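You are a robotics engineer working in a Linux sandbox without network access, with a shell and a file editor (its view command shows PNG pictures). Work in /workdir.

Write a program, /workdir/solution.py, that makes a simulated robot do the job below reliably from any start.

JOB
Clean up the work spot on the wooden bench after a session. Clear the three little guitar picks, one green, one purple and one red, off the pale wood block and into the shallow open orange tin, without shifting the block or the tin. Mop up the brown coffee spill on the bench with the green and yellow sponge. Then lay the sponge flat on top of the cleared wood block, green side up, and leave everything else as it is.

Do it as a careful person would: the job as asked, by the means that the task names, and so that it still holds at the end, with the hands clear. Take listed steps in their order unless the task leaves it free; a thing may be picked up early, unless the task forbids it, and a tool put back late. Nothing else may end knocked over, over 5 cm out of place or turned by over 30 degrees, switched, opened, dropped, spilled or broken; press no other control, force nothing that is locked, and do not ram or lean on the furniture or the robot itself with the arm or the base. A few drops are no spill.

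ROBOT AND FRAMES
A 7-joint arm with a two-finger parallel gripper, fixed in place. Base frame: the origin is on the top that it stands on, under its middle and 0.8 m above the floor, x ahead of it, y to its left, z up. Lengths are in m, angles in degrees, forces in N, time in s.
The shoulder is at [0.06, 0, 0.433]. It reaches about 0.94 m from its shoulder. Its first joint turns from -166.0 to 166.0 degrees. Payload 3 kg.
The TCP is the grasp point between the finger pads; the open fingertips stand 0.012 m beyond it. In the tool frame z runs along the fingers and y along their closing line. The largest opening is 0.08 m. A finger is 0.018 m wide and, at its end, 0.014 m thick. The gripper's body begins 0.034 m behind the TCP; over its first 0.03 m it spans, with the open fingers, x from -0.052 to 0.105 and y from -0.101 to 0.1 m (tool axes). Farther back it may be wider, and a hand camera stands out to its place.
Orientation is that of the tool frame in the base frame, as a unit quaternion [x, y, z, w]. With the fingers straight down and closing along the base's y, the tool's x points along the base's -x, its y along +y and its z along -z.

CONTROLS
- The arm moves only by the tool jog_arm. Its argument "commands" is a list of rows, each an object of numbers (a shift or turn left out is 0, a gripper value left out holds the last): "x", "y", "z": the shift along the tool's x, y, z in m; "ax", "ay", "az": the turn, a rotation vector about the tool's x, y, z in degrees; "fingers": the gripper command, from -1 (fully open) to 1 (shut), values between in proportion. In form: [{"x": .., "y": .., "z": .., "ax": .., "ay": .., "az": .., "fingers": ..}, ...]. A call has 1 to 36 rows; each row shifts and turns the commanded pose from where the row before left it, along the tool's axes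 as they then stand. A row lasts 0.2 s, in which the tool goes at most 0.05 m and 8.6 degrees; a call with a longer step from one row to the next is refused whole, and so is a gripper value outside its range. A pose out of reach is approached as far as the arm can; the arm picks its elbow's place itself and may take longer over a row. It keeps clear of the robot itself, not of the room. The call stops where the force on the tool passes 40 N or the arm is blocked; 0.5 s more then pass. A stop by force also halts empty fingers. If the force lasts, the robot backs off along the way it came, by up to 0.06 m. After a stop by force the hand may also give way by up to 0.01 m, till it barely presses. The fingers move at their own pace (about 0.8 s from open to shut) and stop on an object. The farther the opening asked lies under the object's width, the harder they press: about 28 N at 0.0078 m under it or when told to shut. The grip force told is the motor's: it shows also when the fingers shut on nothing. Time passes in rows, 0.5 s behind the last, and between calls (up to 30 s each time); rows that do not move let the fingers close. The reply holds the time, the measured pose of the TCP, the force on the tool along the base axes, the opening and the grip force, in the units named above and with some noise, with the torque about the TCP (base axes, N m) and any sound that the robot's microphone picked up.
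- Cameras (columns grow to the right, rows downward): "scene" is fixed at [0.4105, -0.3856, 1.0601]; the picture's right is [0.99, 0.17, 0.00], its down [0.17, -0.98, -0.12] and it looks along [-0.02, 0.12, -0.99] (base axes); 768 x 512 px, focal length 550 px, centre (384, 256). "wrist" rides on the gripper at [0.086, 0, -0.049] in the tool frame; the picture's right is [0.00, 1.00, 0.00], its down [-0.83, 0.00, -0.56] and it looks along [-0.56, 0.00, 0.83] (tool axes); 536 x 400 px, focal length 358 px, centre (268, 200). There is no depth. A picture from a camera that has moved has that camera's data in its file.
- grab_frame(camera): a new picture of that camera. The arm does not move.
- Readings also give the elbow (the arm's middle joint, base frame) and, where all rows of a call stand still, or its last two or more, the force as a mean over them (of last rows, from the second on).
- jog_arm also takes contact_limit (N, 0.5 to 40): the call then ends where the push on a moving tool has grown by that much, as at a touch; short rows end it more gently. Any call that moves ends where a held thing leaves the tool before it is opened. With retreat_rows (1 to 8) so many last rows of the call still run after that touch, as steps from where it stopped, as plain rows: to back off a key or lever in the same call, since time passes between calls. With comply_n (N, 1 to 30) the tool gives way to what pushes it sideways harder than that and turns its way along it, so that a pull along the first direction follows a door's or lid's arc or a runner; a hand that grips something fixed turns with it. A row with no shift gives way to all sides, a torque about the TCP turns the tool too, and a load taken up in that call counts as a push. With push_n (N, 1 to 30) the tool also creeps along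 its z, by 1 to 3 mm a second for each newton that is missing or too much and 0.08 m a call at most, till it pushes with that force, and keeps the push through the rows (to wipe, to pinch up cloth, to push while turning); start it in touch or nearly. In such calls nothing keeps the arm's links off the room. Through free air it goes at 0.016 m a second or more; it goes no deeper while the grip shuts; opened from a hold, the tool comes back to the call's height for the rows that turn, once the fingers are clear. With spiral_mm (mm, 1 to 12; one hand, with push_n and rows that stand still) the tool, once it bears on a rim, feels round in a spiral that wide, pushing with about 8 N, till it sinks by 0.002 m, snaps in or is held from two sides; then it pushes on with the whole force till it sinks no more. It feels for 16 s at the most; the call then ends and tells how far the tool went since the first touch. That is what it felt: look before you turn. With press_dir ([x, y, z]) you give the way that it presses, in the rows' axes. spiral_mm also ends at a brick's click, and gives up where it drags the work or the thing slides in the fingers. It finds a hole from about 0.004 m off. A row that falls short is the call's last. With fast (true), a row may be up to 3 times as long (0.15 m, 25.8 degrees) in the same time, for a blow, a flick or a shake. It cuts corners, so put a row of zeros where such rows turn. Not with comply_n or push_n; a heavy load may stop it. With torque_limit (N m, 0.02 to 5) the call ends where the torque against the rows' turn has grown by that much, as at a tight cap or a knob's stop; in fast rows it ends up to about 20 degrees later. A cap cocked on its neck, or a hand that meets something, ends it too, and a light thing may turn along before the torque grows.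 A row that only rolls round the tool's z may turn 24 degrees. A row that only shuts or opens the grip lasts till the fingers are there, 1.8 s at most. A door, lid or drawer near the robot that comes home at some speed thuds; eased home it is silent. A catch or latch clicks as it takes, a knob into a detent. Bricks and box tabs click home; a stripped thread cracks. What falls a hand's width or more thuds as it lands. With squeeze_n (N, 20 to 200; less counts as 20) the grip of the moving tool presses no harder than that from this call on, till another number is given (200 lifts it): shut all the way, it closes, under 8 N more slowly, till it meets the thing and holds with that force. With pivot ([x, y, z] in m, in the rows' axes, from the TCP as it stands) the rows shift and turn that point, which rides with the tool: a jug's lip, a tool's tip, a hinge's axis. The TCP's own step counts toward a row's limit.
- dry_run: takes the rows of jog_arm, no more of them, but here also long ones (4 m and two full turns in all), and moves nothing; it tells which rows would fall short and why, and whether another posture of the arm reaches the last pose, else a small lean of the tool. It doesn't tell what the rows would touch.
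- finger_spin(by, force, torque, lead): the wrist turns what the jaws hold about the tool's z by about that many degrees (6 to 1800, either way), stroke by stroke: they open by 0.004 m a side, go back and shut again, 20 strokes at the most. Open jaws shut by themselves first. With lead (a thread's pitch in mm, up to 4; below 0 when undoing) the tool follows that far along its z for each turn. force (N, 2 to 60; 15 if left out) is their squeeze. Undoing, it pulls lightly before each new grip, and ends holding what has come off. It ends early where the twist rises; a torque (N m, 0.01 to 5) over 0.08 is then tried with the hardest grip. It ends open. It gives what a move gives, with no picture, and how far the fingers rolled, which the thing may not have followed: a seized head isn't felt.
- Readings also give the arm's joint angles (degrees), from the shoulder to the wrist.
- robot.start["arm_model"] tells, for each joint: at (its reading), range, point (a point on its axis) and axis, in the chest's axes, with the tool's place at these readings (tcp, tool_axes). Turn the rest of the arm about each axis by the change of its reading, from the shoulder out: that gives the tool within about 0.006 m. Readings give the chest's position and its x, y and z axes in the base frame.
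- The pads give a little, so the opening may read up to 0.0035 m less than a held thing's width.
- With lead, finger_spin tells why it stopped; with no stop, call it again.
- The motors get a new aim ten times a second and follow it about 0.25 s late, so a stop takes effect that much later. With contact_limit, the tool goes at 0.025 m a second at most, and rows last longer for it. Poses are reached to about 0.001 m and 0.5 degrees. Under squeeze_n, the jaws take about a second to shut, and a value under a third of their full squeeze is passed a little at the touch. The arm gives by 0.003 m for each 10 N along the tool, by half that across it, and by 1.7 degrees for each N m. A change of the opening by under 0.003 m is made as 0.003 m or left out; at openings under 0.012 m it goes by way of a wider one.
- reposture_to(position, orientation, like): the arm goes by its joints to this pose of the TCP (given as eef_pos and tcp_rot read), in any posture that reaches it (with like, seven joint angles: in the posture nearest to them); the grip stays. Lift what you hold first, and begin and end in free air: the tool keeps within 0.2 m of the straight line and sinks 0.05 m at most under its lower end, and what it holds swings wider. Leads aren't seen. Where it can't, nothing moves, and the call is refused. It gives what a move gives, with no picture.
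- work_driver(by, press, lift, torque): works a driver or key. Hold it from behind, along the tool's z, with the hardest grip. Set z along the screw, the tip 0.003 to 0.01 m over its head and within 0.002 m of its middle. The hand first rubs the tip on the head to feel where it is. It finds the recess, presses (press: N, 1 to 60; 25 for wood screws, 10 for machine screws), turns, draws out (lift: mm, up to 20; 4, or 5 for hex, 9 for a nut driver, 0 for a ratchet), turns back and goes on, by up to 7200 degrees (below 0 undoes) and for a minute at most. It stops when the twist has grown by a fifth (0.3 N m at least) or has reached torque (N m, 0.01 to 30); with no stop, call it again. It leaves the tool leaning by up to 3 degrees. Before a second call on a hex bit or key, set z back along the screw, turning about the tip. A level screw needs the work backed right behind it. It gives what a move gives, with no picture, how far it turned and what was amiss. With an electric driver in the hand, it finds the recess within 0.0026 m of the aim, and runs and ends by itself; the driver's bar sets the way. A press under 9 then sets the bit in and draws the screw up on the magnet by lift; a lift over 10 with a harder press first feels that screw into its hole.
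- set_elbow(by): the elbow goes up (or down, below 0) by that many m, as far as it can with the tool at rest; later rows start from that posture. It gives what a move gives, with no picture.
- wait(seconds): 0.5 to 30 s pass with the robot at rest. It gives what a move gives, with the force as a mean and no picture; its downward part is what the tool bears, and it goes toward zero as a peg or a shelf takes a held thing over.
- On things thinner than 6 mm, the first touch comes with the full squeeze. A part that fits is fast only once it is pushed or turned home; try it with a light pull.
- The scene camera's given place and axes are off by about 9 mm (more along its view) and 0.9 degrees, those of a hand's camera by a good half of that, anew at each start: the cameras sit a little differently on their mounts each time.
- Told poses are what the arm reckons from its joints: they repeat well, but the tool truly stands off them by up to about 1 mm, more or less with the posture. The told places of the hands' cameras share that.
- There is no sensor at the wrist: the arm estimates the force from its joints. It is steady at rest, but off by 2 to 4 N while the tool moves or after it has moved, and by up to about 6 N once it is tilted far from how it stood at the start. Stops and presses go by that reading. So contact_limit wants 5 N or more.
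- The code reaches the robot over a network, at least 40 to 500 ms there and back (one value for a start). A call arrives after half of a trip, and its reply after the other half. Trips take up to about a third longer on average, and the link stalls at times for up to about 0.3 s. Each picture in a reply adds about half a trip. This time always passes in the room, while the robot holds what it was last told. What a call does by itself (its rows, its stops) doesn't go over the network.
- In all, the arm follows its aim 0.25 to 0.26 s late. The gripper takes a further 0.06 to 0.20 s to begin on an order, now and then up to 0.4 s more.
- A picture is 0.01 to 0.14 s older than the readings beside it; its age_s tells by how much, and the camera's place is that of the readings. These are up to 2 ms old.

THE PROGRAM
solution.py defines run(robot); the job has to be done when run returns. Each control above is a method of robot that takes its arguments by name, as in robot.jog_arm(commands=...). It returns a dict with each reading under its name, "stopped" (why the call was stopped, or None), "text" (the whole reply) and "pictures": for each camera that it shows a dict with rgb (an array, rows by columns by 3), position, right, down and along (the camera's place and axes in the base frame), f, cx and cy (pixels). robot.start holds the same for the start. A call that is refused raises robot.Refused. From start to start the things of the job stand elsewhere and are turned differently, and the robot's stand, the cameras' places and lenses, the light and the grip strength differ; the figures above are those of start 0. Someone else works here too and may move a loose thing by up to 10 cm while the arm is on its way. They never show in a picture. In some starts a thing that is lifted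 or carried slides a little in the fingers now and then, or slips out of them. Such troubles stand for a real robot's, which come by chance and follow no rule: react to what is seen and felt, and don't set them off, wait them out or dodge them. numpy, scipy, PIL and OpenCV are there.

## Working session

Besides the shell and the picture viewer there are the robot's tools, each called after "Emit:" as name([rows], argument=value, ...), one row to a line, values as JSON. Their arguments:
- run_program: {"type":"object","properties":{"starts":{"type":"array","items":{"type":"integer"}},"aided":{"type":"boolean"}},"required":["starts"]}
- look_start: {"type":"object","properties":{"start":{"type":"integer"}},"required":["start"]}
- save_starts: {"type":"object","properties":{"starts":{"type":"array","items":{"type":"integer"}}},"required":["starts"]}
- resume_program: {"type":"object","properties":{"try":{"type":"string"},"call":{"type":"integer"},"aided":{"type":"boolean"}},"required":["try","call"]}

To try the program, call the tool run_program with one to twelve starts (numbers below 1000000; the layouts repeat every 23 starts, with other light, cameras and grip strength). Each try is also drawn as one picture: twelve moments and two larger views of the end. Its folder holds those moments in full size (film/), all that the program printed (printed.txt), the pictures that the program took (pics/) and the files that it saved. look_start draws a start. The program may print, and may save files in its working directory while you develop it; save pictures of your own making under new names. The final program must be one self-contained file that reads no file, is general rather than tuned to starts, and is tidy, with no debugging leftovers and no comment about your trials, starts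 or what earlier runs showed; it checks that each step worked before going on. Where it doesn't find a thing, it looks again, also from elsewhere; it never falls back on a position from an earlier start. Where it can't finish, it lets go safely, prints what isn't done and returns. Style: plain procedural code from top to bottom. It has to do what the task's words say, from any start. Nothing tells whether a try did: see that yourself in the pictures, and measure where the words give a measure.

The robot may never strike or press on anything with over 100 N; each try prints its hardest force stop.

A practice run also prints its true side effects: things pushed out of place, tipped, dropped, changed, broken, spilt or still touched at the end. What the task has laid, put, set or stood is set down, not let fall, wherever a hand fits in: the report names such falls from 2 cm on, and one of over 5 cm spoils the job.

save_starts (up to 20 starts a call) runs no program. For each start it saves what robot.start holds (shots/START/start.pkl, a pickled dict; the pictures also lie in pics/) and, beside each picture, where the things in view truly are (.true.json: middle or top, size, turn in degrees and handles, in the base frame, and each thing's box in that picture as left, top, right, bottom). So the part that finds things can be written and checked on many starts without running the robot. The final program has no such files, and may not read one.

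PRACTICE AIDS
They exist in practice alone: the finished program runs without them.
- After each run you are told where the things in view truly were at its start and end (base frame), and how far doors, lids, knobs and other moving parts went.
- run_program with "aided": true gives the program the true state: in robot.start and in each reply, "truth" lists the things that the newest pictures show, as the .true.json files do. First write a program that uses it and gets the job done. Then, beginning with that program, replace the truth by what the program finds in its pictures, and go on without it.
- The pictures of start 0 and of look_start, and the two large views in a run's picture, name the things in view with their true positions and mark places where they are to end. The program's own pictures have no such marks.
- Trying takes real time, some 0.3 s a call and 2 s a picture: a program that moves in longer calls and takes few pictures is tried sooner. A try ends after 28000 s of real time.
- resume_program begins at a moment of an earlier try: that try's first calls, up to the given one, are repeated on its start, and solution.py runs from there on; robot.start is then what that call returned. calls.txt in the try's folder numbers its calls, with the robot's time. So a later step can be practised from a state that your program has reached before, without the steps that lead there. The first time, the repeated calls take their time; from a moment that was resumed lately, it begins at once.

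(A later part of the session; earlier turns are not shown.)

```bash
cd /workdir/work; cat p3_move.py
```

```text
# ---------------------------------------------------------------- the arm's reach and room
# A pose is [x, y, z, yaw, pitch, roll]. Yaw is the heading of the hand's camera side. Pitch lifts
# that side, so that the fingers point towards it. Roll leans them along their closing line.

def make_poses(xy, z, yaw, pitch=0.0, roll=0.0):
    xy = np.asarray(xy, float)
    return np.stack(np.broadcast_arrays(xy[..., 0], xy[..., 1], z, yaw, pitch, roll), -1)


def tool_axes(poses):
    angles = np.reshape(poses, (-1, 6))[:, 3:] * (1, -1, -1) + (0, 0, 180)
    axes = Rotation.from_euler("ZYX", angles, degrees=True).as_matrix()
    return axes.reshape(np.shape(poses)[:-1] + (3, 3))


def shifted(poses, by):
    return poses + (*by, 0, 0, 0, 0)


def raised(poses, by):
    return poses + (0, 0, by, 0, 0, 0)


def to_polar(poses):
    """Bearing and radius about the first joint, height, twist of the wrist, pitch and roll."""
    polar = np.array(poses, float)
    polar[..., 0], polar[..., 1] = heading(poses[..., :2] - SHOULDER[:2]), distance(poses, SHOULDER)
    polar[..., 3] = (poses[..., 3] - polar[..., 0] - 45) % 360 + 45
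    return polar


def from_polar(polar):
    poses = np.array(polar, float)
    poses[..., :2] = SHOULDER[:2] + polar[..., 1:2] * towards(polar[..., 0])
    poses[..., 3] += polar[..., 0]
    return poses


def corner_angle(side, other_side, opposite):
    cosine = (side ** 2 + other_side ** 2 - opposite ** 2) / (2 * side * other_side)
    return np.degrees(np.arccos(np.clip(cosine, -1, 1)))


def lean_of(twist, pitch, roll):
    """How far the fingers point away from the first joint, round it, and down."""
    twist, pitch, roll = np.radians(twist), np.radians(pitch), np.radians(roll)
    ahead, beside = np.sin(pitch) * np.cos(roll), np.sin(roll)
    return (ahead * np.cos(twist) + beside * np.sin(twist),
            ahead * np.sin(twist) - beside * np.cos(twist), np.cos(pitch) * np.cos(roll))


def arm_shape(radius, z, twist, pitch, roll):
    """With the elbow upright: the wrist's radius and span from the shoulder, and joints 2, 4, 6."""
    out, aside, level = lean_of(twist, pitch, roll)
    offset = WRIST_ASIDE / np.sqrt(1 - out ** 2)
    back = WRIST_BACK - offset * out
    wrist_out = np.hypot(radius - offset - back * out, back * aside)
    wrist_up = z + back * level - SHOULDER[2]
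    span = np.hypot(wrist_out, wrist_up)
    at_shoulder = corner_angle(UPPER_ARM, span, FOREARM)
    second = np.degrees(np.arctan2(wrist_out, wrist_up)) - at_shoulder - UPPER_ARM_KINK
    fourth = at_shoulder + corner_angle(FOREARM, span, UPPER_ARM) + UPPER_ARM_KINK + FOREARM_KINK
    sixth = 180 - second - fourth - np.degrees(np.arctan2(out, level))
    return wrist_out, span, second, fourth, sixth


def radius_works(job, bearing, radius, z, twist, pitch, roll):
    """Whether the arm's joints stay within their limits, and the arm clear of the shelf."""
    wrist_out, span, second, _, sixth = arm_shape(radius, z, twist, pitch, roll)
    works = (span > 0.23) & (span < 0.712) & (second < 97) & (sixth > -31) & (radius > 0.16)
    if job["along_bench"] is None:
        return works
    # The last joint's housing stands over the hand, and the forearm ends to the left of the wrist.
    housing = radius - WRIST_BACK * lean_of(twist, pitch, roll)[0]
    along, across = np.moveaxis(towards(bearing - job["along_bench"]), -1, 0)
    sideways = np.maximum(np.abs(housing * across), np.abs(wrist_out * across + 0.09 * along))
    return works & ((sideways + 0.06 < SHELF_DISTANCE) | (z + WRIST_BACK + 0.1 < SHELF_HEIGHT))


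def reachable(job, poses):
    bearing, radius, z, twist, pitch, roll = np.moveaxis(to_polar(poses), -1, 0)
    aside = np.degrees(np.arcsin(np.abs(lean_of(twist, pitch, roll)[1])))
    return (radius_works(job, bearing, radius, z, twist, pitch, roll) & (twist > 75) & (twist < 378)
            & (aside <= np.interp(radius, (0.3, 0.45), (13, 30))))


def into_reach(job, polar):
    """Polar poses, each moved in or out as little as it takes to be reachable."""
    bearing, radius, *rest = polar.T[..., None]
    radii = np.hstack([radius, np.tile(np.arange(0.16, 0.9, 0.002), (len(polar), 1))])
    works = radius_works(job, bearing, radii, *rest)
    nearest = np.where(works, np.abs(radii - radius), 9).argmin(1)
    return np.column_stack([bearing, radii[np.arange(len(polar)), nearest], *rest])


def above(job, pose, by):
    """The reachable pose that is that much higher."""
    return from_polar(into_reach(job, to_polar(raised(pose, by)[None])))[0]


def body_points():
    """The gripper's body, its camera and the wrist above them, in the tool's axes."""
    return np.vstack([box_points((-0.028, 0.028), (-0.101, 0.101), (-0.066, -0.034)),
                      box_points((-0.052, 0.036), (-0.04, 0.04), (-0.066, -0.034)),
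                      box_points((0.06, 0.108), (-0.022, 0.022), (-0.082, -0.034)),
                      box_points((-0.055, 0.055), (-0.06, 0.06), (-0.2, -0.1), spacing=0.04)])


def finger_points(opening):
    one = box_points((-0.009, 0.009), (opening / 2, opening / 2 + 0.014), (0.0, FINGERTIP),
                     spacing=0.007)
    return np.vstack([one, one * (1, -1, 1)])


def finger_roots(opening):
    one = box_points((-0.0105, 0.0105), (opening / 2, opening / 2 + 0.024), (-0.03, -0.03),
                     spacing=0.008)
    return np.vstack([one, one * (1, -1, 1)])


def place_points(poses, points):
    return poses[:, None, :3] + points @ tool_axes(poses).transpose(0, 2, 1)


def known_boxes(job):
    boxes = {"stand": (STAND_PLACE, STAND), "block": (job["block"], BLOCK),
             "tin": (job["tin"], TIN), "sponge": (job["sponge"], SPONGE)}
    return {name: box for name, box in boxes.items() if box[0] is not None}


def map_cells():
    return MAP_CORNER + grid(np.arange(MAP_COUNT[1]), np.arange(MAP_COUNT[0])) * MAP_CELL


def note_free_space(job, view):
    """Lower the map of heights wherever the view looks through to the bare bench."""
    bare = bare_wood(dict(view, shown=view["shown"] & ~view.get("arm", np.False_)))
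    cells, heights = map_cells(), job["heights"]
    for level in MAP_LEVELS:
        free = sample(view, bare, at_height(cells, level))
        heights[free] = np.minimum(heights[free], level)


def doubtful_heights(job):
    """How high things may stand at each cell of the map, leaving out the known ones."""
    cells, heights = map_cells(), job["heights"].copy()
    for thing, size in known_boxes(job).values():
        heights[outside(thing, size, cells) < 0.02] = 0.0
    if job["spill"] is not None:
        heights[distance(cells, job["spill"]["xy"]) < job["spill"]["length"] / 2 + 0.015] = 0.0
    return heights.reshape(MAP_COUNT)


def clashes(job, poses, points, margin, ignore=()):
    """For each pose: whether the tool's points meet a known thing, and their risk with others."""
    heights, hits, risks = doubtful_heights(job), [], []
    for start in range(0, len(poses), 500):
        placed = place_points(poses[start:start + 500], points)
        hit = np.zeros(placed.shape[:2], bool)
        for name, (thing, size) in known_boxes(job).items():
            if name not in ignore:
                low = placed[..., 2] < thing["z"] + size[2] + margin * 0.6
                hit[low] |= outside(thing, size, placed[low]) < margin
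        cell = np.round((placed[..., :2] - MAP_CORNER) / MAP_CELL).astype(int)
        cell = np.clip(cell, 0, np.array(MAP_COUNT[::-1]) - 1)
        depth = heights[cell[..., 1], cell[..., 0]] - np.maximum(placed[..., 2], 0)
        hits.append(hit.any(1))
        risks.append(np.clip(depth / 0.01, 0, 1).sum(1))
    return np.concatenate(hits), np.concatenate(risks)


def rate_poses(job, poses, lower_parts, ignore=(), lift=0.035, margin=0.005):
    """The cost of working at each pose; infinite if it's out of reach or a thing is in the way."""
    costs = np.full(len(poses), np.inf)
    index = np.flatnonzero(reachable(job, poses) & reachable(job, raised(poses, lift)))
    if len(index):
        body_hit, body_risk = clashes(job, poses[index], body_points(), 1.6 * margin, ("sponge",))
        lower_hit, lower_risk = clashes(job, poses[index], lower_parts, margin, ignore)
        costs[index] = np.where(body_hit | lower_hit, np.inf, np.sqrt(body_risk + lower_risk))
    return costs


def turning_cost(job, poses):
    return np.abs(to_polar(poses)[..., 3] - to_polar(job["pose"])[3]) / 200


# ---------------------------------------------------------------- moving

def is_gripping(job):
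    return job["reading"]["gripper_force"] > 2.0


def take_reading(job, reading):
    """Note the tool's pose, and the place at which the fingers lose what they hold."""
    rotation = Rotation.from_quat(reading["tcp_rot"])
    yaw, down, over = rotation.as_euler("ZYX", degrees=True)
    job["reading"] = reading
    job["pose"] = np.array([*reading["eef_pos"], yaw, -down, wrap(180 - over)])
    if job["held"] is not None and not is_gripping(job):
        job["held"], job["left_at"] = None, job["pose"][:2].copy()
    return reading


def is_at(job, pose, higher):
    """Whether the tool is at the pose, or no more than that much over it."""
    return distance(job["pose"], pose) < 0.005 and job["pose"][2] < pose[2] + higher


def set_opening(job, opening):
    job["opening"] = opening
    take_reading(job, job["robot"].jog_arm(commands=[{"fingers": float(1 - 2 * opening / OPEN)}]))


def make_rows(job, path, step):
    """Rows from the measured pose through the path, and for each the pose that it heads for."""
    position, axes, rows, aims = job["pose"][:3], tool_axes(job["pose"]), [], []
    for aim, pose in enumerate(path):
        turn = Rotation.from_matrix(axes.T @ tool_axes(pose)).as_rotvec(degrees=True)
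        shift = pose[:3] - position
        count = max(1, int(np.ceil(max(np.linalg.norm(shift) / step, np.linalg.norm(turn) / 8.4))))
        for _ in range(count):
            values = (*(shift / count) @ axes, *turn / count)
            rows.append(dict(zip(("x", "y", "z", "ax", "ay", "az"), map(float, values))))
            aims.append(aim)
            axes = axes @ Rotation.from_rotvec(turn / count, degrees=True).as_matrix()
        position = pose[:3]
    return rows, aims


def follow(job, path, step=0.045, **touch):
    """Move the tool through the poses; returns why it stopped short, or None."""
    for _ in range(12):
        rows, aims = make_rows(job, path, step)
        for first in range(0, len(rows), 36):
            reading = job["robot"].jog_arm(commands=rows[first:first + 36], **touch)
            stopped = take_reading(job, reading)["stopped"]
            if stopped:
                break
        # A call also stops where a held thing is lost, or just shifts in the fingers.
        if not stopped or SLIP not in stopped or touch and not is_gripping(job):
            break
        row = re.search(r"row (\d+)", stopped)
        path = path[aims[min(first + int(row.group(1)) if row else first, len(aims) - 1)]:]
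    return stopped


def move(job, path, step=0.045):
    """Move through free air."""
    if len(path) and follow(job, path, step):
        raise Unfinished("the arm was stopped on its way")


def hop(job, pose):
    """Go by the joints to a pose near by, and so keep the elbow upright and the wrist unwound."""
    bearing, radius, z, twist, pitch, roll = to_polar(pose)
    _, _, second, fourth, sixth = arm_shape(radius, z, twist, pitch, roll)
    posture = np.array([bearing, second, 0, fourth, 0, sixth, 180 - twist])
    orientation = Rotation.from_matrix(tool_axes(pose)).as_quat()
    for _ in range(8):
        try:
            reading = job["robot"].reposture_to(
                position=pose[:3].tolist(), orientation=orientation.tolist(), like=posture.tolist())
        except job["robot"].Refused:
            return move(job, [pose])
        stopped = take_reading(job, reading)["stopped"]
        if not stopped:
            return
        if SLIP not in stopped:
            break
    raise Unfinished("the arm was stopped on its way")


def touch_down(job, pose, lowest, step):
    """Lower the tool from the pose till it touches; tells whether it did."""
    bottom = raised(pose, lowest - pose[2])
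    stopped = follow(job, [pose, bottom], step, contact_limit=5)
    return bool(stopped) and SLIP not in stopped


def rise(job, by):
    move(job, [above(job, job["pose"], by)], step=0.025)


def route(job, goal, cruise):
    """Three legs of poses: up to the cruising height, round the first joint, down to the goal."""
    stops = to_polar(np.array([job["pose"], job["pose"], goal, goal]))
    stops[1:3, 2] = cruise
    if abs(stops[3, 3] - stops[0, 3]) > 30:
        stops[1:3, 4:] = 0.0
    stops[1:3] = into_reach(job, stops[1:3])
    legs = []
    for one, other in zip(stops, stops[1:]):
        bearing, radius, z, twist, pitch, roll = other - one
        length = np.linalg.norm([np.radians(bearing) * max(one[1], other[1]), radius, z])
        turn = max(np.linalg.norm([bearing + twist, pitch, roll]), abs(twist) / 1.5)
        count = int(np.ceil(max(length / 0.04, turn / 8) - 0.03))
        legs.append(from_polar(into_reach(job, np.linspace(one, other, count + 1)[1:])))
    return legs


def carried_points(job):
    fingers = finger_points(job["opening"])
    return fingers if job["held"] is None else np.vstack([fingers, job["held"]["points"]])


def travel(job, goal):
    """Go to the pose on the lowest route that is seen to be clear."""
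    lowest = max(job["pose"][2], goal[2])
    heights = [lowest, *np.arange(lowest + 0.025, HIGH, 0.03), max(lowest, HIGH)]
    points = np.vstack([body_points(), carried_points(job)])
    points = np.vstack([points, points + (0, 0, 0.012)])
    routes, costs = [route(job, goal, height) for height in heights], []
    for height, legs in zip(heights, routes):
        hit, risk = clashes(job, np.vstack([*legs, goal]), points, 0.01)
        costs.append(50 * hit.sum() + risk.sum() + (height - lowest) / 0.05)
    up, across, down = routes[int(np.argmin(costs))]
    move(job, up)
    for pose in across[::-4][::-1]:
        hop(job, pose)
    move(job, down)


def swing_to(job, bearing, radius, twist=180):
    """Go to a place high over the bench, turning about the first joint at the smaller radius."""
    start = to_polar(job["pose"])
    corner = (start[0], radius) if radius < start[1] else (bearing, start[1])
    for place, turned in ((corner, start[3]), ((bearing, radius), twist)):
        travel(job, from_polar(make_poses(place, HIGH, turned)))


# ---------------------------------------------------------------- looking

def wrist_view(job, picture):
    """The view of the hand's camera, without the fingers and what they hold."""
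    view, top = remount(make_view(picture), job["mount"]), FINGER_ROW
    if job["held"] is not None:
        held = place_points(job["pose"][None], job["held"]["points"] + (0.008, 0, 0))
        top = int(np.clip(to_pixels(view, held)[..., 1].min(), 80, top))
    view["shown"][top:] = False
    if job["opening"] == OPEN:
        view["shown"][top:, FINGER_GAP] = True
    return view


def scene_view(job, picture, reading):
    """The view of the fixed camera, with a generous mask of the arm."""
    view, tcp = make_view(picture), np.array(reading["eef_pos"])
    joints = [at_height(SHOULDER, STAND[2]), SHOULDER, reading["elbow"],
              tcp + (0, 0, WRIST_BACK), tcp + (0, 0, 0.05)]
    arm = np.zeros(view["shown"].shape, np.uint8)
    for point in np.vstack([np.linspace(one, other, 10) for one, other in zip(joints, joints[1:])]):
        depth = max((point - view["eye"]) @ view["axes"][2], 0.05)
        middle = np.clip(to_pixels(view, point), -5000, 5000).astype(int)
        cv2.circle(arm, tuple(map(int, middle)), int(view["f"] * 0.13 / depth), 1, -1)
    return dict(view, eye=view["eye"] + job["scene_shift"], arm=arm > 0)


def look(job, camera="wrist"):
    picture = job["robot"].grab_frame(camera=camera)["pictures"][camera]
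    if camera == "wrist":
        view = wrist_view(job, picture)
    else:
        view = scene_view(job, picture, job["reading"])
    if job["calibrated"]:
        note_free_space(job, view)
    return view


def look_at(job, xy, level, height, twists=None, slant=32.0):
    """A picture of a place by the hand's camera, from that high over its level if there is room."""
    if twists is None:
        twists = np.append(np.arange(90, 361, 15), np.clip(to_polar(job["pose"])[3], 80, 370))
    heights = np.arange(height, max(height, HIGH - level) + 0.02, 0.04)
    twists, heights = grid(twists, heights if job["calibrated"] else [height]).T
    yaws, drops = heading(xy - SHOULDER[:2]) + twists, heights + CAMERA_ABOVE
    places = xy + (drops * np.tan(np.radians(slant)) - CAMERA_AHEAD)[:, None] * towards(yaws)
    polar = into_reach(job, to_polar(make_poses(places, level + heights, yaws)))
    polar[:, 3] = np.clip(polar[:, 3], 78, 375)
    poses = from_polar(polar)
    sight = poses[:, :2] + CAMERA_AHEAD * towards(poses[:, 3]) - xy
    ahead, aside = (np.degrees(np.arctan2((sight * towards(poses[:, 3] + turn)).sum(1), drops))
                    for turn in (0, 90))
    hit, risk = clashes(job, poses, np.vstack([body_points(), carried_points(job)]), 0.01)
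    costs = np.minimum(((ahead - slant) / 8) ** 2 + (aside / 20) ** 2, 25)
    costs += 50 * hit + 2 * risk * job["calibrated"] + (heights - height) / 0.02
    travel(job, poses[np.argmin(costs + turning_cost(job, poses))])
    return look(job)


def far_views(job, last_seen):
    """Views to search in, each taken when it is asked for: ever more of the bench."""
    if last_seen is not None:
        yield look_at(job, last_seen, 0.0, 0.24)
    yield look(job, "scene")
    middle = heading(job["scene_middle"] - SHOULDER[:2])
    for bearing in np.clip((middle - 75, middle + 75), -100, 100):
        swing_to(job, bearing, DRAWN_IN)
        yield look(job, "scene")
    for twist, turns in ((180, (60, 20, -20, -60)), (360, (-50, 0, 50))):
        for bearing in np.clip(middle + np.array(turns), -100, 100):
            swing_to(job, bearing, DRAWN_IN, twist)
            yield look(job)


def look_closely(job, see, thing):
    """The thing as seen whole and from near by, with that view; None if it isn't there."""
    for height in (0.13, 0.15, 0.19):
        view = look_at(job, thing["xy"], thing["z"], height)
        aim, thing = thing["xy"], see(view)
        if thing is None:
            return None
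        if not thing["cut"] and distance(thing["xy"], aim) < 0.04:
            break
    return dict(thing, view=view)


def find(job, name, see):
    """Find a thing anew: where it was last seen, else by searching the bench."""
    last = job[name]
    found = look_closely(job, see, last) if last is not None else None
    if found is None:
        for view in far_views(job, last["xy"] if last is not None else None):
            glimpse = see(view)
            found = look_closely(job, see, dict(glimpse, z=0.0)) if glimpse is not None else None
            if found is not None:
                break
        else:
            raise Unfinished(f"the {name} wasn't found")
    job[name] = found
    return found
```

```bash
cd /workdir/work; sed -n 1,400p p4_job.py
```

```text
# ---------------------------------------------------------------- the block and the cameras

def pick_clusters(view):
    """Groups of differently coloured, pick-like patches that could share the block, best first."""
    picks = [pick for pick in see_picks(view, rough=True)
             if 0.2 < distance(pick["xy"], SHOULDER) < 0.9]
    clusters = []
    for pick in picks:
        near = [other for other in picks[::-1] if distance(other["xy"], pick["xy"]) < 0.085]
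        members = list({other["colour"]: other for other in near}.values())
        clusters.append({"xy": np.mean([member["xy"] for member in members], 0), "picks": members,
                         "score": sum(2 - member["misfit"] for member in members)})
    clusters.sort(key=lambda cluster: -cluster["score"])
    return [cluster for index, cluster in enumerate(clusters) if cluster["score"] > 2.3
            and all(distance(cluster["xy"], other["xy"]) > 0.08 for other in clusters[:index])]


def match_picks(picks, others):
    """For each pick the same one among the others, or None; the two views may be a little off."""
    best, best_score = [None] * len(picks), 0.0
    for pick, other in itertools.product(picks, others):
        shift, matches, score = other["xy"] - pick["xy"], [], 0.0
        for one in picks:
            match = min(others, key=lambda near: distance(near["xy"], one["xy"] + shift))
            same = (distance(match["xy"], one["xy"] + shift) < 0.007
                    and abs(wrap(match["yaw"] - one["yaw"])) < 12)
            matches.append(match if same else None)
            score += same * (1 + 0.5 * (match["colour"] == one["colour"]))
        if score > best_score and np.linalg.norm(shift) < 0.03:
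            best, best_score = matches, score
    return best


def fit_mount(views, sightings):
    """The shift and turn of the hand's camera at which all views agree on the picks' places."""
    spread, level = np.array([0.005] * 3 + [0.009] * 3), BLOCK[2] + PICK_THICKNESS / 2
    tracks = list(zip(*(match_picks(max(sightings, key=len), picks) for picks in sightings)))

    def misses(mount):
        result = [[]]
        for track in tracks:
            places = np.array([to_plane(remount(view, mount), pick["pixel"], level)
                               for view, pick in zip(views, track) if pick is not None])
            if len(places) > 2:
                result.append((places - places.mean(0)).ravel() / 0.0003)
        return np.concatenate(result)

    def softened(mount):
        errors = misses(mount)
        return np.concatenate([mount / spread, errors / (1 + errors ** 2) ** 0.25])

    mount = least_squares(softened, np.zeros(6), x_scale=spread).x
    agreeing = np.abs(misses(mount)) < 2.5
    return mount if agreeing.sum() >= 8 and agreeing.mean() > 0.7 else None


def picks_on_block_level(view):
    return [pick for pick in see_picks(view)
            if pick["on_wood"] and BLOCK[2] / 2 < pick["z"] < BLOCK[2] + 0.025]


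def survey_block(job, xy):
    """Look at the picks from four sides, to set the hand's camera right and find the block."""
    views, sightings = [], []
    for twist, height in ((180, 0.16), (95, 0.12), (190, 0.075), (275, 0.12)):
        views.append(look_at(job, xy, BLOCK[2], height, twists=[twist]))
        sightings.append(picks_on_block_level(views[-1]))
        if not sightings[0]:
            return None
        if len(sightings[-1]) >= len(sightings[0]):
            xy = np.mean([pick["xy"] for pick in sightings[-1]], 0)
    mount = fit_mount(views, sightings)
    if mount is None:
        return None
    views = [remount(view, mount) for view in views]
    seen = [dict(pick, xy=to_plane(view, pick["pixel"], BLOCK[2]))
            for view, sighting in zip(views, sightings) for pick in sighting]
    picks = [pick for pick in seen
             if sum(distance(pick["xy"], other["xy"]) < 0.004 for other in seen) > 1]

    def under_picks(middles, yaw):
        return np.all([outside(dict(pick, yaw=yaw), BLOCK, middles) < 0 for pick in picks], 0)

    guess = {"xy": np.mean([pick["xy"] for pick in picks], 0), "yaw": 0.0, "z": 0.0}
    block = fit_block(views, guess, 0.075, 90, under_picks)
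    if block["score"] < CLEAR_EDGES:
        return None
    job.update(mount=mount, block=block, along_bench=block["yaw"])
    return views, picks


def survey(job):
    """Find the block by the picks on it, and the other things roughly."""
    start = job["robot"].start
    start_view = scene_view(job, start["pictures"]["scene"], start)
    job["scene_middle"] = to_plane(start_view, start_view["centre"], 0.0)
    result = None
    for view in itertools.chain([start_view], far_views(job, None)):
        for cluster in pick_clusters(view)[:2]:
            swing_to(job, heading(cluster["xy"] - SHOULDER[:2]), distance(cluster["xy"], SHOULDER))
            result = survey_block(job, cluster["xy"])
            if result is not None:
                break
        if result is not None:
            break
    else:
        raise Unfinished("the picks weren't found")
    views, picks = result
    shifts = [pick["xy"] - glimpse["xy"] for pick in picks for glimpse in cluster["picks"]
              if pick["colour"] == glimpse["colour"]]
    if "arm" in view and shifts and np.linalg.norm(np.median(shifts, 0)) < 0.05:
        job["scene_shift"] = at_height(np.median(shifts, 0), 0.0)
    job["calibrated"] = True
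    start_view = scene_view(job, start["pictures"]["scene"], start)
    for view in [start_view, *views]:
        note_free_space(job, view)
    for view in (start_view, look(job, "scene")):
        for name, see in (("tin", see_tin), ("sponge", see_sponge), ("spill", see_spill)):
            thing = see(view)
            if thing is not None and job[name] is None:
                job[name] = dict(thing, z=0.0)


def find_block(job):
    """Find the cleared block anew by its edges; tells whether it was seen well."""
    block = job["block"]
    for _ in range(3):
        aim, across = block["xy"], block["yaw"] + 90 - heading(block["xy"] - SHOULDER[:2])
        # Crosswise in the picture, all of it fits into the strip that a held sponge leaves free.
        twists = sorted((across + np.array([0, 180]) - 45) % 360 + 45,
                        key=lambda twist: abs(twist - to_polar(job["pose"])[3]))
        slant = 32.0 if job["held"] is None else 15.5
        views = [look_at(job, aim, BLOCK[2], 0.18, twists=[twist], slant=slant) for twist in twists]
        block = fit_block(views, block, 0.11, 45)
        if distance(block["xy"], aim) < 0.015 and block["score"] > CLEAR_EDGES:
            job["block"] = block
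            return True
    return False


# ---------------------------------------------------------------- the picks

def loose_picks(job, view, rough=False):
    """The picks outside the tin that the view shows, each on the block or on the bench."""
    picks = []
    for pick in see_picks(view, rough):
        on_block = to_plane(view, pick["pixel"], BLOCK[2] + PICK_THICKNESS / 2)
        on_bench = to_plane(view, pick["pixel"], PICK_THICKNESS / 2)
        if pick["z"] > BLOCK[2] / 2 and outside(job["block"], BLOCK, on_block) < 0.004:
            picks.append(dict(pick, xy=on_block, z=BLOCK[2]))
        elif (pick["on_wood"] or is_in_spill(job, on_bench)) and not is_in_tin(job, view, pick):
            if rough or abs(pick["z"]) < BLOCK[2] / 2:
                picks.append(dict(pick, xy=on_bench, z=0.0))
    return picks


def is_in_spill(job, xy):
    return job["spill"] is not None and distance(xy, job["spill"]["xy"]) < job["spill"]["length"]


def is_in_tin(job, view, pick):
    return outside(job["tin"], TIN, to_plane(view, pick["pixel"], TIN_FLOOR)) < 0


def tin_shows_all_picks(job):
    """Look for the picks' colours in the tin, from several sides since they may glare."""
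    tin = find(job, "tin", see_tin)
    views = (look_at(job, tin["xy"], 0.0, 0.12, twists=[twist]) for twist in (100, 190, 280))
    return any(colours_in_tin(view, tin) == set(PICK_COLOURS)
               for view in itertools.chain([tin["view"]], views))


def see_upright_pick(job, views):
    """A pick on its edge, by its thin cross-section on which views from several sides agree."""
    span = np.arange(-0.36, 0.36, 0.0015)
    places = job["block"]["xy"] + grid(span, span)
    levels = np.where(outside(job["block"], BLOCK, places) < 0, BLOCK[2], 0.0)
    points = np.column_stack([places, levels + TIPPING_HEIGHT])
    shown = np.sum([sample(view, view["shown"], points) for view in views], 0)
    tinted = np.sum([sample(view, pick_tinted(view), points) for view in views], 0)
    solid = (tinted >= np.maximum(3, 0.7 * shown)) & (outside(job["tin"], TIN, places) > 0.003)
    labels, count = ndimage.label(ndimage.binary_dilation(solid.reshape(len(span), -1), iterations=4))
    found = []
    for label in range(1, count + 1):
        own = solid & (labels.ravel() == label)
        middle, sides, yaw = cv2.minAreaRect(np.float32(places[own] * 1000))
        if 10 < max(sides) < 32 and min(sides) < 8:
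            found.append({"xy": np.array(middle) / 1000, "yaw": yaw + 90 * (sides[1] > sides[0]),
                          "z": levels[own].max(), "score": tinted[own].sum()})
    return max(found, key=lambda pick: pick["score"], default=None)


def tip_over(job, pick):
    """Lay an upright pick flat by a push with the shut fingers; tells whether there was room."""
    ways, yaws, offsets = grid(np.arange(0, 360, 30), np.arange(0, 360, 30), (0, -0.007, 0.007)).T
    ahead, aside = towards(pick["yaw"] + ways), towards(pick["yaw"] + ways + 90)
    strokes = [make_poses(pick["xy"] + aside * offsets[:, None] + ahead * along,
                          pick["z"] + TIPPING_HEIGHT + FINGERTIP, pick["yaw"] + yaws)
               for along in (-0.034, -0.015, 0.004)]
    fingers = np.vstack([finger_points(0.0), finger_roots(0.0)])
    costs = sum(rate_poses(job, poses, fingers, margin=0.002) for poses in strokes)
    costs += turning_cost(job, strokes[0]) + np.abs(offsets) / 0.005 - np.abs(wrap(ways, 180)) / 15
    # It should fall well onto the block, or well away from it.
    landing = outside(job["block"], BLOCK, pick["xy"] + 0.02 * ahead)
    costs += np.clip(landing if pick["z"] else -landing, -0.03, 0.03) / 0.01
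    if np.isinf(costs.min()):
        return False
    start, _, end = (poses[np.argmin(costs)] for poses in strokes)
    travel(job, above(job, start, 0.05))
    set_opening(job, 0.0)
    if not touch_down(job, raised(start, 0.03), start[2], 0.005):
        follow(job, [end], step=0.005, contact_limit=6)
    rise(job, 0.05)
    set_opening(job, OPEN)
    job["left_at"] = pick["xy"]
    return True


def confirm_picks(job, view, checked):
    """The picks that a closer look shows where the view gives a glimpse of one."""
    for glimpse in loose_picks(job, view, rough=True):
        xy = glimpse["xy"]
        tries = sum(distance(xy, old) < 0.03 for old in checked)
        if glimpse["misfit"] < 1.2 and distance(xy, job["block"]["xy"]) < 0.45 and tries < 2:
            checked.append(xy)
            picks = loose_picks(job, look_at(job, xy, glimpse["z"], 0.13))
            if picks:
                return picks
    return []


def search_picks(job):
    """Look for picks that have got astray: near the block and the tin first, then farther off."""
    find_block(job)
    for _ in range(3):
        spots = [spot for spot in (job["left_at"], job["block"]["xy"], job["tin"]["xy"])
                 if spot is not None]
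        views, checked = [], []
        for twist, spot in itertools.product((180, 275, 95, 360), spots):
            views.append(look_at(job, spot, 0.0, 0.2, twists=[twist]))
            picks = confirm_picks(job, views[-1], checked)
            if picks:
                return picks
        upright = see_upright_pick(job, views)
        if upright is None or not tip_over(job, upright):
            break
    for view in far_views(job, None):
        picks = confirm_picks(job, view, checked)
        if picks:
            return picks
    return []


def pinch_across(pick, yaw, offset):
    """The pose with this yaw at which the fingers would meet the pick, and its width there."""
    frame = {"xy": pick["xy"], "yaw": yaw}
    along, across = in_frame(frame, from_frame(pick, PICK_OUTLINE)).T
    touching = (across < across.min() + 0.0006, across > across.max() - 0.0006)
    middle = (np.mean([along[side].mean() for side in touching]) + offset,
              (across.min() + across.max()) / 2)
    return make_poses(from_frame(frame, middle), pick["z"] + FINGERTIP, yaw), np.ptp(across)


def rate_pinches(job, poses, on_bench):
    fingers = np.vstack([finger_points(0.032), finger_roots(0.032)])
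    if not on_bench:
        return rate_poses(job, poses, fingers, ("block",), lift=0.006) / 2
    # With the fingertips on the bench, the gripper's body only just clears the block.
    roomy, tight = (rate_poses(job, poses, fingers, lift=0.006, margin=margin) / 2
                    for margin in (0.005, 0.001))
    hidden = outside(job["block"], BLOCK, poses[:, :2] + 0.04 * towards(poses[:, 3])) < 0.01
    return np.minimum(roomy, tight + 2) + 6 * hidden


def plan_pinch(job, pick, picks):
    """The best way to take a pick by its edges: the pose, the pick's width there, and a cost."""
    on_bench = pick["z"] == 0
    neighbours = [from_frame(other, PICK_OUTLINE) for other in picks
                  if distance(other["xy"], pick["xy"]) > 0.006 and other["z"] == pick["z"]]
    if on_bench:
        neighbours += [corners(job["block"], BLOCK, 0.002), corners(job["tin"], TIN, 0.002)]
    failed = [yaw for xy, yaw in job["failed"] if distance(xy, pick["xy"]) < 0.012]
    options = []
    for yaw, offset in grid(pick["yaw"] + np.arange(1, 360, 2.0),
                            (0.0, -0.004, 0.004) if on_bench else (0.0,)):
        pose, width = pinch_across(pick, yaw, offset)
        tips = place_points(pose[None], finger_points(width + 0.007))[0]
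        room = min((outside_outline(other, tips).min() for other in neighbours), default=1.0)
        # Parallel to one of its long flanks a pick sits firmest.
        skew = abs(wrap(yaw + 90 - pick["yaw"], 180))
        cost = np.interp(skew, (0, 23, 34, 60, 72, 90), (1.0, 0, 2.5, 4, 2.5, 2))
        cost += np.interp(room, (-0.01, 0, 0.002, 0.005), (30, 8, 2, 0)) + abs(offset) / 0.002
        cost += sum(1.5 * (abs(wrap(yaw - old, period)) < 12)
                    for old in failed for period in (180, 360))
        if not on_bench:
            overhang = outside(job["block"], BLOCK, tips).reshape(2, -1).min(1).max()
            cost += np.interp(overhang, (-0.005, 0.002), (0, 1.5))
        options.append((pose, width, cost))
    poses, widths, costs = map(np.array, zip(*options))
    costs += turning_cost(job, poses) + pick["misfit"] + rate_pinches(job, poses, on_bench)
    best = np.argmin(costs)
    return poses[best], widths[best], costs[best]


def hover_over_pick(job, picks):
    """Bring the hand over the easiest pick; gives that pick as seen from there, or None."""
    pick = min(picks, key=lambda pick: plan_pinch(job, pick, picks)[2])
    for looks in range(5):
        pose, width, cost = plan_pinch(job, pick, picks)
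        if np.isinf(cost):
            raise Unfinished("the fingers can't get at a pick")
        hover = above(job, pose, 0.05)
        turn = abs(wrap(hover[3] - job["pose"][3]))
        if looks and distance(hover, job["pose"]) < 0.008 and turn < 10:
            return dict(pick, pinch=pose, width=width)
        travel(job, hover)
        picks = loose_picks(job, look(job))
        if not picks:
            break
        seen = min(picks, key=lambda other: distance(other["xy"], pick["xy"]))
        misread = (distance(seen["xy"], pick["xy"]) < 0.005 and seen["misfit"] > pick["misfit"]
                   and abs(wrap(seen["yaw"] - pick["yaw"])) > 12)
        pick = pick if misread else seen
    job["failed"].append((pick["xy"], pose[3]))
    return None


def take_pick(job, pick):
    """Pinch the pick by its edges, with the fingertips on what it lies on, and lift it."""
    pose, width = pick["pinch"], pick["width"]
    set_opening(job, width + 0.007)
    move(job, [raised(pose, 0.007)], step=0.015)
    touched = touch_down(job, raised(pose, 0.006), pose[2] - 0.005, 0.001)
    if touched and job["pose"][2] > pose[2] + 0.0008:
        touched = touch_down(job, raised(pose, job["pose"][2] - pose[2]), pose[2] - 0.005, 0.001)
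    if touched and is_at(job, pose, 0.003):
        # A hard squeeze would make the pick jump out, so the fingers stop just under its width.
        set_opening(job, (width if width > 0.026 else PICK_NARROWEST) - 0.0034)
        if job["reading"]["gripper_force"] < 5 and width > 0.026:
            set_opening(job, PICK_NARROWEST - 0.0034)
    if is_gripping(job):
        outline = at_height(from_frame(pick, PICK_OUTLINE), pick["z"])
        job["held"] = {"points": (outline - pose[:3]) @ tool_axes(pose), "from": pose}
    else:
        # A fingertip that has ridden up on the pick would flip it by opening there.
        rise(job, 0.004)
        set_opening(job, width + 0.007)
    rise(job, 0.03)
    if job["held"] is None:
        job["failed"].append((pick["xy"], pose[3]))


def plan_release(job):
    """Where to let go of the held pick: low in the tin, and beside the others if it can be."""
    tin = job["tin"]
    parts = np.vstack([job["held"]["points"], finger_points(job["opening"] + 0.011)])
    for falls, pitches, rolls in (PLAIN_RELEASES, CRAMPED_RELEASES):
        along, across, fall, turn, pitch, roll = grid(
            np.linspace(-0.028, 0.028, 9), np.linspace(-0.021, 0.021, 7), falls,
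            np.arange(0, 360, 15), pitches, rolls).T
        places = from_frame(tin, np.column_stack([along, across]))
        poses = make_poses(places, 0.0, tin["yaw"] + turn, pitch, roll)
        placed = place_points(poses, parts)
        poses[:, 2] = TIN_FLOOR + fall - placed[..., 2].min(1)
        # The pick has to be within the walls, and so have the fingers where they pass the rim.
        bound = placed[..., 2] + poses[:, 2:3] < TIN[2] + 0.004
        bound[:, :len(PICK_OUTLINE)] = True
        room = np.where(bound, -outside(tin, TIN, placed), 1).min(1) - TIN_WALL
        costs = np.abs(pitch) / 12 + np.abs(roll) / 8 + fall / 0.005 + turning_cost(job, poses)
        costs += np.interp(room, (0.002, 0.007), (2, 0))
        costs += np.interp(distance(poses, tin["xy"]), (0, 0.025), (0.5, 0))
        for spot in job["delivered"]:
            costs += np.interp(distance(poses, tin["xy"] + spot), (0.005, 0.03), (2.5, 0))
        fitting = np.flatnonzero(room > 0.002)
        for index in np.array_split(fitting[np.argsort(costs[fitting])], 8):
            totals = costs[index] + rate_poses(job, poses[index], parts, ("tin",), lift=0.025)
            if np.isfinite(totals).any():
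                return poses[index[np.argmin(totals)]]
    raise Unfinished("the hand can't get into the tin")


def put_pick(job):
    """Set the held pick down in the tin, and see that the tin has stayed under it."""
    for _ in range(4):
        if job["held"] is None:
            return
        tin = find(job, "tin", see_tin)
        if job["held"] is None:
            return
        pose = plan_release(job)
        travel(job, raised(pose, 0.06))
        seen = see_tin(look(job))
        if seen is not None and distance(seen["xy"], tin["xy"]) > 0.012:
            job["tin"] = seen
            continue
        move(job, [raised(pose, 0.025)])
        touch_down(job, raised(pose, 0.024), pose[2], 0.005)
        released = job["held"] is not None and is_at(job, pose, 0.006)
```

```bash
cd /workdir/work; sed -n 401,730p p4_job.py
```

```text
        if released:
            set_opening(job, job["opening"] + 0.011)
        rise(job, 0.025)
        rise(job, 0.035)
        if released:
            set_opening(job, OPEN)
            tin = find(job, "tin", see_tin)
            if outside(tin, TIN, pose) < 0 and not lies_beside_tin(job):
                job["delivered"].append(pose[:2] - tin["xy"])
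            return
    raise Unfinished("the pick can't be set down in the tin")


def lies_beside_tin(job):
    return any(pick["z"] == 0 and outside(job["tin"], TIN, pick["xy"]) < 0.03
               for pick in loose_picks(job, job["tin"]["view"]))


def clear_picks(job):
    """Take the picks to the tin one by one; tells whether all are known to be in it."""
    find(job, "tin", see_tin)
    for _ in range(16):
        picks = loose_picks(job, look_at(job, job["block"]["xy"], BLOCK[2], 0.12))
        if not picks and (len(job["delivered"]) >= len(PICK_COLOURS) or tin_shows_all_picks(job)):
            return True
        picks = picks or search_picks(job)
        if not picks:
            return False
        pick = hover_over_pick(job, picks)
        if pick is not None:
            take_pick(job, pick)
            put_pick(job)
        if job["opening"] < OPEN:
            set_opening(job, OPEN)
    raise Unfinished("a pick won't stay in the fingers")


# ---------------------------------------------------------------- the sponge

def sponge_points(sponge, pose):
    """The sponge in the axes of a tool that holds it at this pose."""
    length, width, height = SPONGE
    points = box_points((-length / 2, length / 2), (-width / 2, width / 2), (0, height),
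                        spacing=0.015)
    points = np.column_stack([from_frame(sponge, points[:, :2]), sponge["z"] + points[:, 2]])
    return (points - pose[:3]) @ tool_axes(pose)


def held_sponge_points(pitch):
    """The same for a sponge that is held at its middle, with this pitch."""
    sponge = {"xy": np.zeros(2), "yaw": 0.0, "z": 0.0}
    return sponge_points(sponge, make_poses(sponge["xy"], SPONGE_HOLD, 0.0, pitch))


def plan_grasp(job, sponge, pitch_costs):
    """The best pose to hold a sponge across its width, with one of these pitches, and its cost."""
    turns, pitches = grid((0, 180), list(pitch_costs)).T
    poses = make_poses(sponge["xy"], sponge["z"] + SPONGE_HOLD, sponge["yaw"] + turns, pitches)
    costs = rate_poses(job, poses, finger_points(OPEN), ("sponge",)) + turning_cost(job, poses)
    costs += [pitch_costs[pitch] for pitch in pitches]
    return poses[np.argmin(costs)], costs.min()


def plan_shift(job, pitch_costs):
    """Two poses between which the sponge, held by an end, is carried to where it can be grasped."""
    sponge = job["sponge"]
    offset, skew, turn, pitch, roll = grid(
        np.linspace(-0.036, 0.036, 13), (0, -10, 10, -20, 20), (0, 180),
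        (0, -15, 15, 25, 35), (0, -8, 8, -14, 14)).T
    starts = make_poses(sponge["xy"] + offset[:, None] * towards(sponge["yaw"]),
                        sponge["z"] + SPONGE_HOLD + np.abs(roll) * 0.0003,
                        sponge["yaw"] + turn + skew, pitch, roll)
    costs = np.abs(offset) / 0.02 + np.abs(skew) / 8 + np.abs(pitch) / 25 + np.abs(roll) / 8
    costs += turning_cost(job, starts) + rate_poses(job, starts, finger_points(OPEN), ("sponge",))
    # Both pads have to bear on the sponge, and the gripper's body has to stay off it.
    costs[np.abs(offset) + SPONGE[1] / 2 * np.tan(np.radians(np.abs(skew))) > 0.041] = np.inf
    starts = starts[np.argsort(costs)[:np.isfinite(costs).sum()]]
    starts = [start for start in starts if sponge_points(sponge, start)[:, 2].min() > -0.033]
    # The way towards any of these places stays on the bench.
    aims = [job[name]["xy"] for name in ("block", "tin", "spill")]
    aims += [(one + other) / 2 for one, other in itertools.combinations(aims, 2)]
    for start in starts[:6]:
        parts = np.vstack([sponge_points(sponge, start), finger_points(OPEN)])
        ends, costs = [], []
        for aim, length in itertools.product(aims, (0.03, 0.05, 0.07, 0.09, 0.12)):
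            shift = towards(heading(aim - sponge["xy"])) * length
            way = np.linspace(start, shifted(start, shift), 7)[1:]
            grasps = [plan_grasp(job, dict(sponge, xy=sponge["xy"] + shift * part), pitch_costs)[1]
                      for part in (1 - 0.015 / length, 1)]
            ends.append(way[-1])
            costs.append(min(max(grasps), 12) + length / 0.05
                         + rate_poses(job, way, parts, ("sponge",)).max())
        if np.isfinite(min(costs)):
            return start, ends[int(np.argmin(costs))]
    raise Unfinished("the hand can't get at the sponge")


def grasp_sponge(job, pose):
    """Close the fingers on the sponge, if a look from above shows it still in its place."""
    sponge = job["sponge"]
    travel(job, raised(pose, 0.07))
    seen = see_sponge(look(job))
    if (seen is None or distance(seen["xy"], sponge["xy"]) > 0.007
            or abs(wrap(seen["yaw"] - sponge["yaw"], 180)) > 7):
        job["sponge"] = seen or sponge
        return
    move(job, [raised(pose, 0.035)], step=0.02)
    touch_down(job, raised(pose, 0.034), pose[2], 0.005)
    if is_at(job, pose, 0.004):
        set_opening(job, SPONGE_SQUEEZED)
    if is_gripping(job):
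        job["held"], job["sponge"] = {"points": sponge_points(sponge, pose), "from": pose}, None
    else:
        set_opening(job, OPEN)
        rise(job, 0.04)


def shift_sponge(job, pitch_costs):
    start, end = plan_shift(job, pitch_costs)
    sponge = job["sponge"]
    grasp_sponge(job, start)
    if job["held"] is not None:
        move(job, [raised(start, 0.008), raised(end, 0.008), end], step=0.008)
        set_opening(job, OPEN)
        job["sponge"] = dict(sponge, xy=sponge["xy"] + end[:2] - start[:2])
        rise(job, 0.05)


def take_sponge(job, pitch_costs):
    """Grasp the sponge and lift it, first shifting it if the hand can't get at its middle."""
    for _ in range(8):
        pose, cost = plan_grasp(job, find(job, "sponge", see_sponge), pitch_costs)
        if np.isinf(cost):
            shift_sponge(job, pitch_costs)
            continue
        grasp_sponge(job, pose)
        if job["held"] is not None:
            rise(job, 0.035)
            if not lost_sponge(job):
                return
    raise Unfinished("the sponge can't be grasped")


def lost_sponge(job):
    """Whether the hand is empty; a sponge that has slipped out is to be looked for where it did."""
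    if job["held"] is None and job["sponge"] is None and job["opening"] < OPEN:
        job["sponge"] = {"xy": job["left_at"], "yaw": job["pose"][3], "z": 0.0}
        rise(job, 0.05)
        set_opening(job, OPEN)
    return job["held"] is None


def set_sponge_down(job, pose):
    """Lower the sponge to the pose and let go if it comes to rest there; tells whether it did."""
    travel(job, raised(pose, 0.03))
    if lost_sponge(job):
        return False
    level = pose[2] - SPONGE_HOLD
    touched = touch_down(job, raised(pose, 0.029), level + FINGERTIP - 0.003, 0.004)
    rests = touched and is_at(job, pose, 0.018)
    if rests:
        set_opening(job, OPEN)
        job["sponge"] = {"xy": pose[:2], "yaw": pose[3], "z": level}
    rise(job, 0.04)
    return rests


def put_sponge_aside(job):
    """Set the sponge down where it was used for wiping, if it is still in hand."""
    if not lost_sponge(job):
        rest = job["rest"]
        set_sponge_down(job, make_poses(rest, SPONGE_HOLD, rest[3], job["held"]["from"][4]))


def on_block(job):
    return dict(job["block"], z=BLOCK[2])


# ---------------------------------------------------------------- the spill

def plan_wipe(job, stain, pitch):
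    """A loop of poses that rubs the sponge over all of the stain's points, and its cost."""
    parts = np.vstack([held_sponge_points(pitch), finger_points(SPONGE_SQUEEZED)])
    middle = (stain.min(0) + stain.max(0)) / 2
    shifts = grid(*[np.linspace(-0.024, 0.024, 5)] * 2)
    shifts = shifts[np.argsort(np.linalg.norm(shifts, axis=1), kind="stable")]
    spokes, parts_of_way = towards(np.arange(0, 360, 30)), np.linspace(0, 1, 6)
    level, best, best_cost = SPONGE_HOLD - 0.004, None, np.inf
    for yaw in np.arange(0, 360, 15):
        poses = make_poses(middle + shifts, level, yaw, pitch)
        free = np.isfinite(rate_poses(job, poses, parts, ("sponge",)))
        if not free.any():
            continue
        home, frame = middle + shifts[np.argmax(free)], {"xy": middle, "yaw": yaw}
        local = in_frame(frame, stain)
        rim = local[(local @ spokes.T).argmax(0)]
        beyond_sponge = rim - np.clip(rim, (-0.028, -0.016), (0.028, 0.016))
        ends = from_frame(frame, beyond_sponge + 0.008 * spokes)
        rays = home + (ends - home)[:, None] * parts_of_way[:, None]
        poses = make_poses(rays.reshape(-1, 2), level, yaw, pitch)
        costs = rate_poses(job, poses, parts, ("sponge",), 0.0).reshape(rays.shape[:2])
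        last = np.cumprod(np.isfinite(costs), 1).sum(1) - 1
        loop = rays[np.arange(len(rays)), last]
        rubs = sum(outside({"xy": place, "yaw": yaw}, SPONGE, stain) < -0.006 for place in loop)
        path = make_poses(np.vstack([home, loop]), level, yaw, pitch)
        cost = 150 * np.mean(1 - np.minimum(rubs, 3) / 3)
        cost += (costs[np.arange(len(rays)), last].mean() + turning_cost(job, path[0])) / 2
        if cost < best_cost:
            best, best_cost = path, cost
    return best, best_cost


def wipe(job, path):
    """Press the sponge on the bench and rub it round the loop; tells whether it stayed in hand."""
    home, loop = path[0], list(path[1:])
    down = (np.array([0, 0, -1]) @ tool_axes(home)).tolist()
    travel(job, raised(home, 0.035))
    if job["held"] is not None:
        touch_down(job, raised(home, 0.034), FINGERTIP + 0.004, 0.004)
    for _ in range(3):
        if job["held"] is not None:
            poses = [raised(pose, job["pose"][2] - pose[2]) for pose in loop * 2 + [home]]
            follow(job, poses, step=0.014, push_n=5, press_dir=down)
    rise(job, 0.035)
    return job["held"] is not None


def stain_is_left(job):
    """Look at the spill's place, twice as the sponge hides much of each view."""
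    spill = job["spill"]
    views = [look_at(job, spill["xy"], 0.0, 0.17, slant=slant) for slant in (9.0, 20.0)]
    return sum(see_stain(view, spill) for view in views) > 0.00005


def pitches_for_block(job):
    """The pitches with which a sponge can be laid on the block, and their costs."""
    return {pitch: abs(pitch) / 12 for pitch in SPONGE_PITCHES
            if np.isfinite(plan_grasp(job, on_block(job), {pitch: 0})[1])}


def mop_spill(job):
    """Wipe till the spill's place looks clean; tells whether it does."""
    outline = find(job, "spill", see_spill)["outline"]
    points = box_points(*zip(outline.min(0), outline.max(0)), spacing=0.004)
    points = points[outside_outline(outline, points) < 0.002]
    for _ in range(4):
        if lost_sponge(job):
            costs = {pitch: cost + plan_wipe(job, points, pitch)[1]
                     for pitch, cost in pitches_for_block(job).items()}
            least = min(costs.values(), default=np.inf)
            if np.isinf(least):
                raise Unfinished("the sponge can't be brought to the spill")
            take_sponge(job, {pitch: cost for pitch, cost in costs.items() if cost < least + 3})
        path, _ = plan_wipe(job, points, job["held"]["from"][4])
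        if path is None:
            raise Unfinished("the sponge can't be brought to the spill")
        job["rest"] = path[0]
        if wipe(job, path) and not stain_is_left(job):
            return True
        # The sponge works its way up in the fingers, so each wipe gets a new grasp.
        put_sponge_aside(job)
    return False


# ---------------------------------------------------------------- the sponge on the block

def lies_on_block(job, sponge):
    along, across = np.abs(in_frame(job["block"], sponge["xy"]))
    askew = abs(wrap(sponge["yaw"] - job["block"]["yaw"], 180))
    return sponge["z"] > BLOCK[2] / 2 and along < 0.025 and across < 0.008 and askew < 12


def lay_sponge(job):
    for _ in range(7):
        if lost_sponge(job):
            sponge = find(job, "sponge", see_sponge)
            if lies_on_block(job, sponge):
                return True
            found = sponge["z"] < BLOCK[2] / 2 and find_block(job)
            take_sponge(job, pitches_for_block(job))
            found = found or find_block(job)
        else:
            found = find_block(job)
        if lost_sponge(job):
            continue
        pose, cost = plan_grasp(job, on_block(job), {job["held"]["from"][4]: 0})
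        if not (found and np.isfinite(cost) and set_sponge_down(job, pose)):
            put_sponge_aside(job)
    raise Unfinished("the sponge doesn't stay on the block")


# ---------------------------------------------------------------- the job

def let_go(job):
    """Put back whatever is held, and raise the hand."""
    if job["held"] is not None:
        pose = job["held"]["from"]
        travel(job, raised(pose, 0.03))
        if touch_down(job, raised(pose, 0.029), pose[2] - 0.004, 0.004) or is_at(job, pose, 0.004):
            set_opening(job, min(OPEN, job["opening"] + 0.04))
    for height in (0.06, 0.2):
        if job["pose"][2] < height:
            rise(job, height - job["pose"][2])


def run(robot):
    job = {"robot": robot, "opening": OPEN, "held": None, "left_at": None,
           "calibrated": False, "mount": np.zeros(6), "scene_shift": np.zeros(3),
           "heights": np.full(MAP_COUNT[0] * MAP_COUNT[1], MAP_LEVELS[-1]), "along_bench": None,
           "block": None, "tin": None, "sponge": None, "spill": None,
           "delivered": [], "failed": []}
    take_reading(job, robot.start)
    steps = {"putting all picks into the tin": clear_picks, "mopping up the spill": mop_spill,
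             "laying the sponge on the block": lay_sponge}
    undone = list(steps)
    try:
        survey(job)
        for name, step in steps.items():
            if step(job):
                undone.remove(name)
    except (Unfinished, robot.Refused) as trouble:
        print(f"Stopped, as {trouble}.")
    try:
        let_go(job)
    except (Unfinished, robot.Refused) as trouble:
        print(f"The hand couldn't be drawn back, as {trouble}.")
    print("Not done, or not seen to be: " + "; ".join(undone) + "." if undone else "All done.")
```

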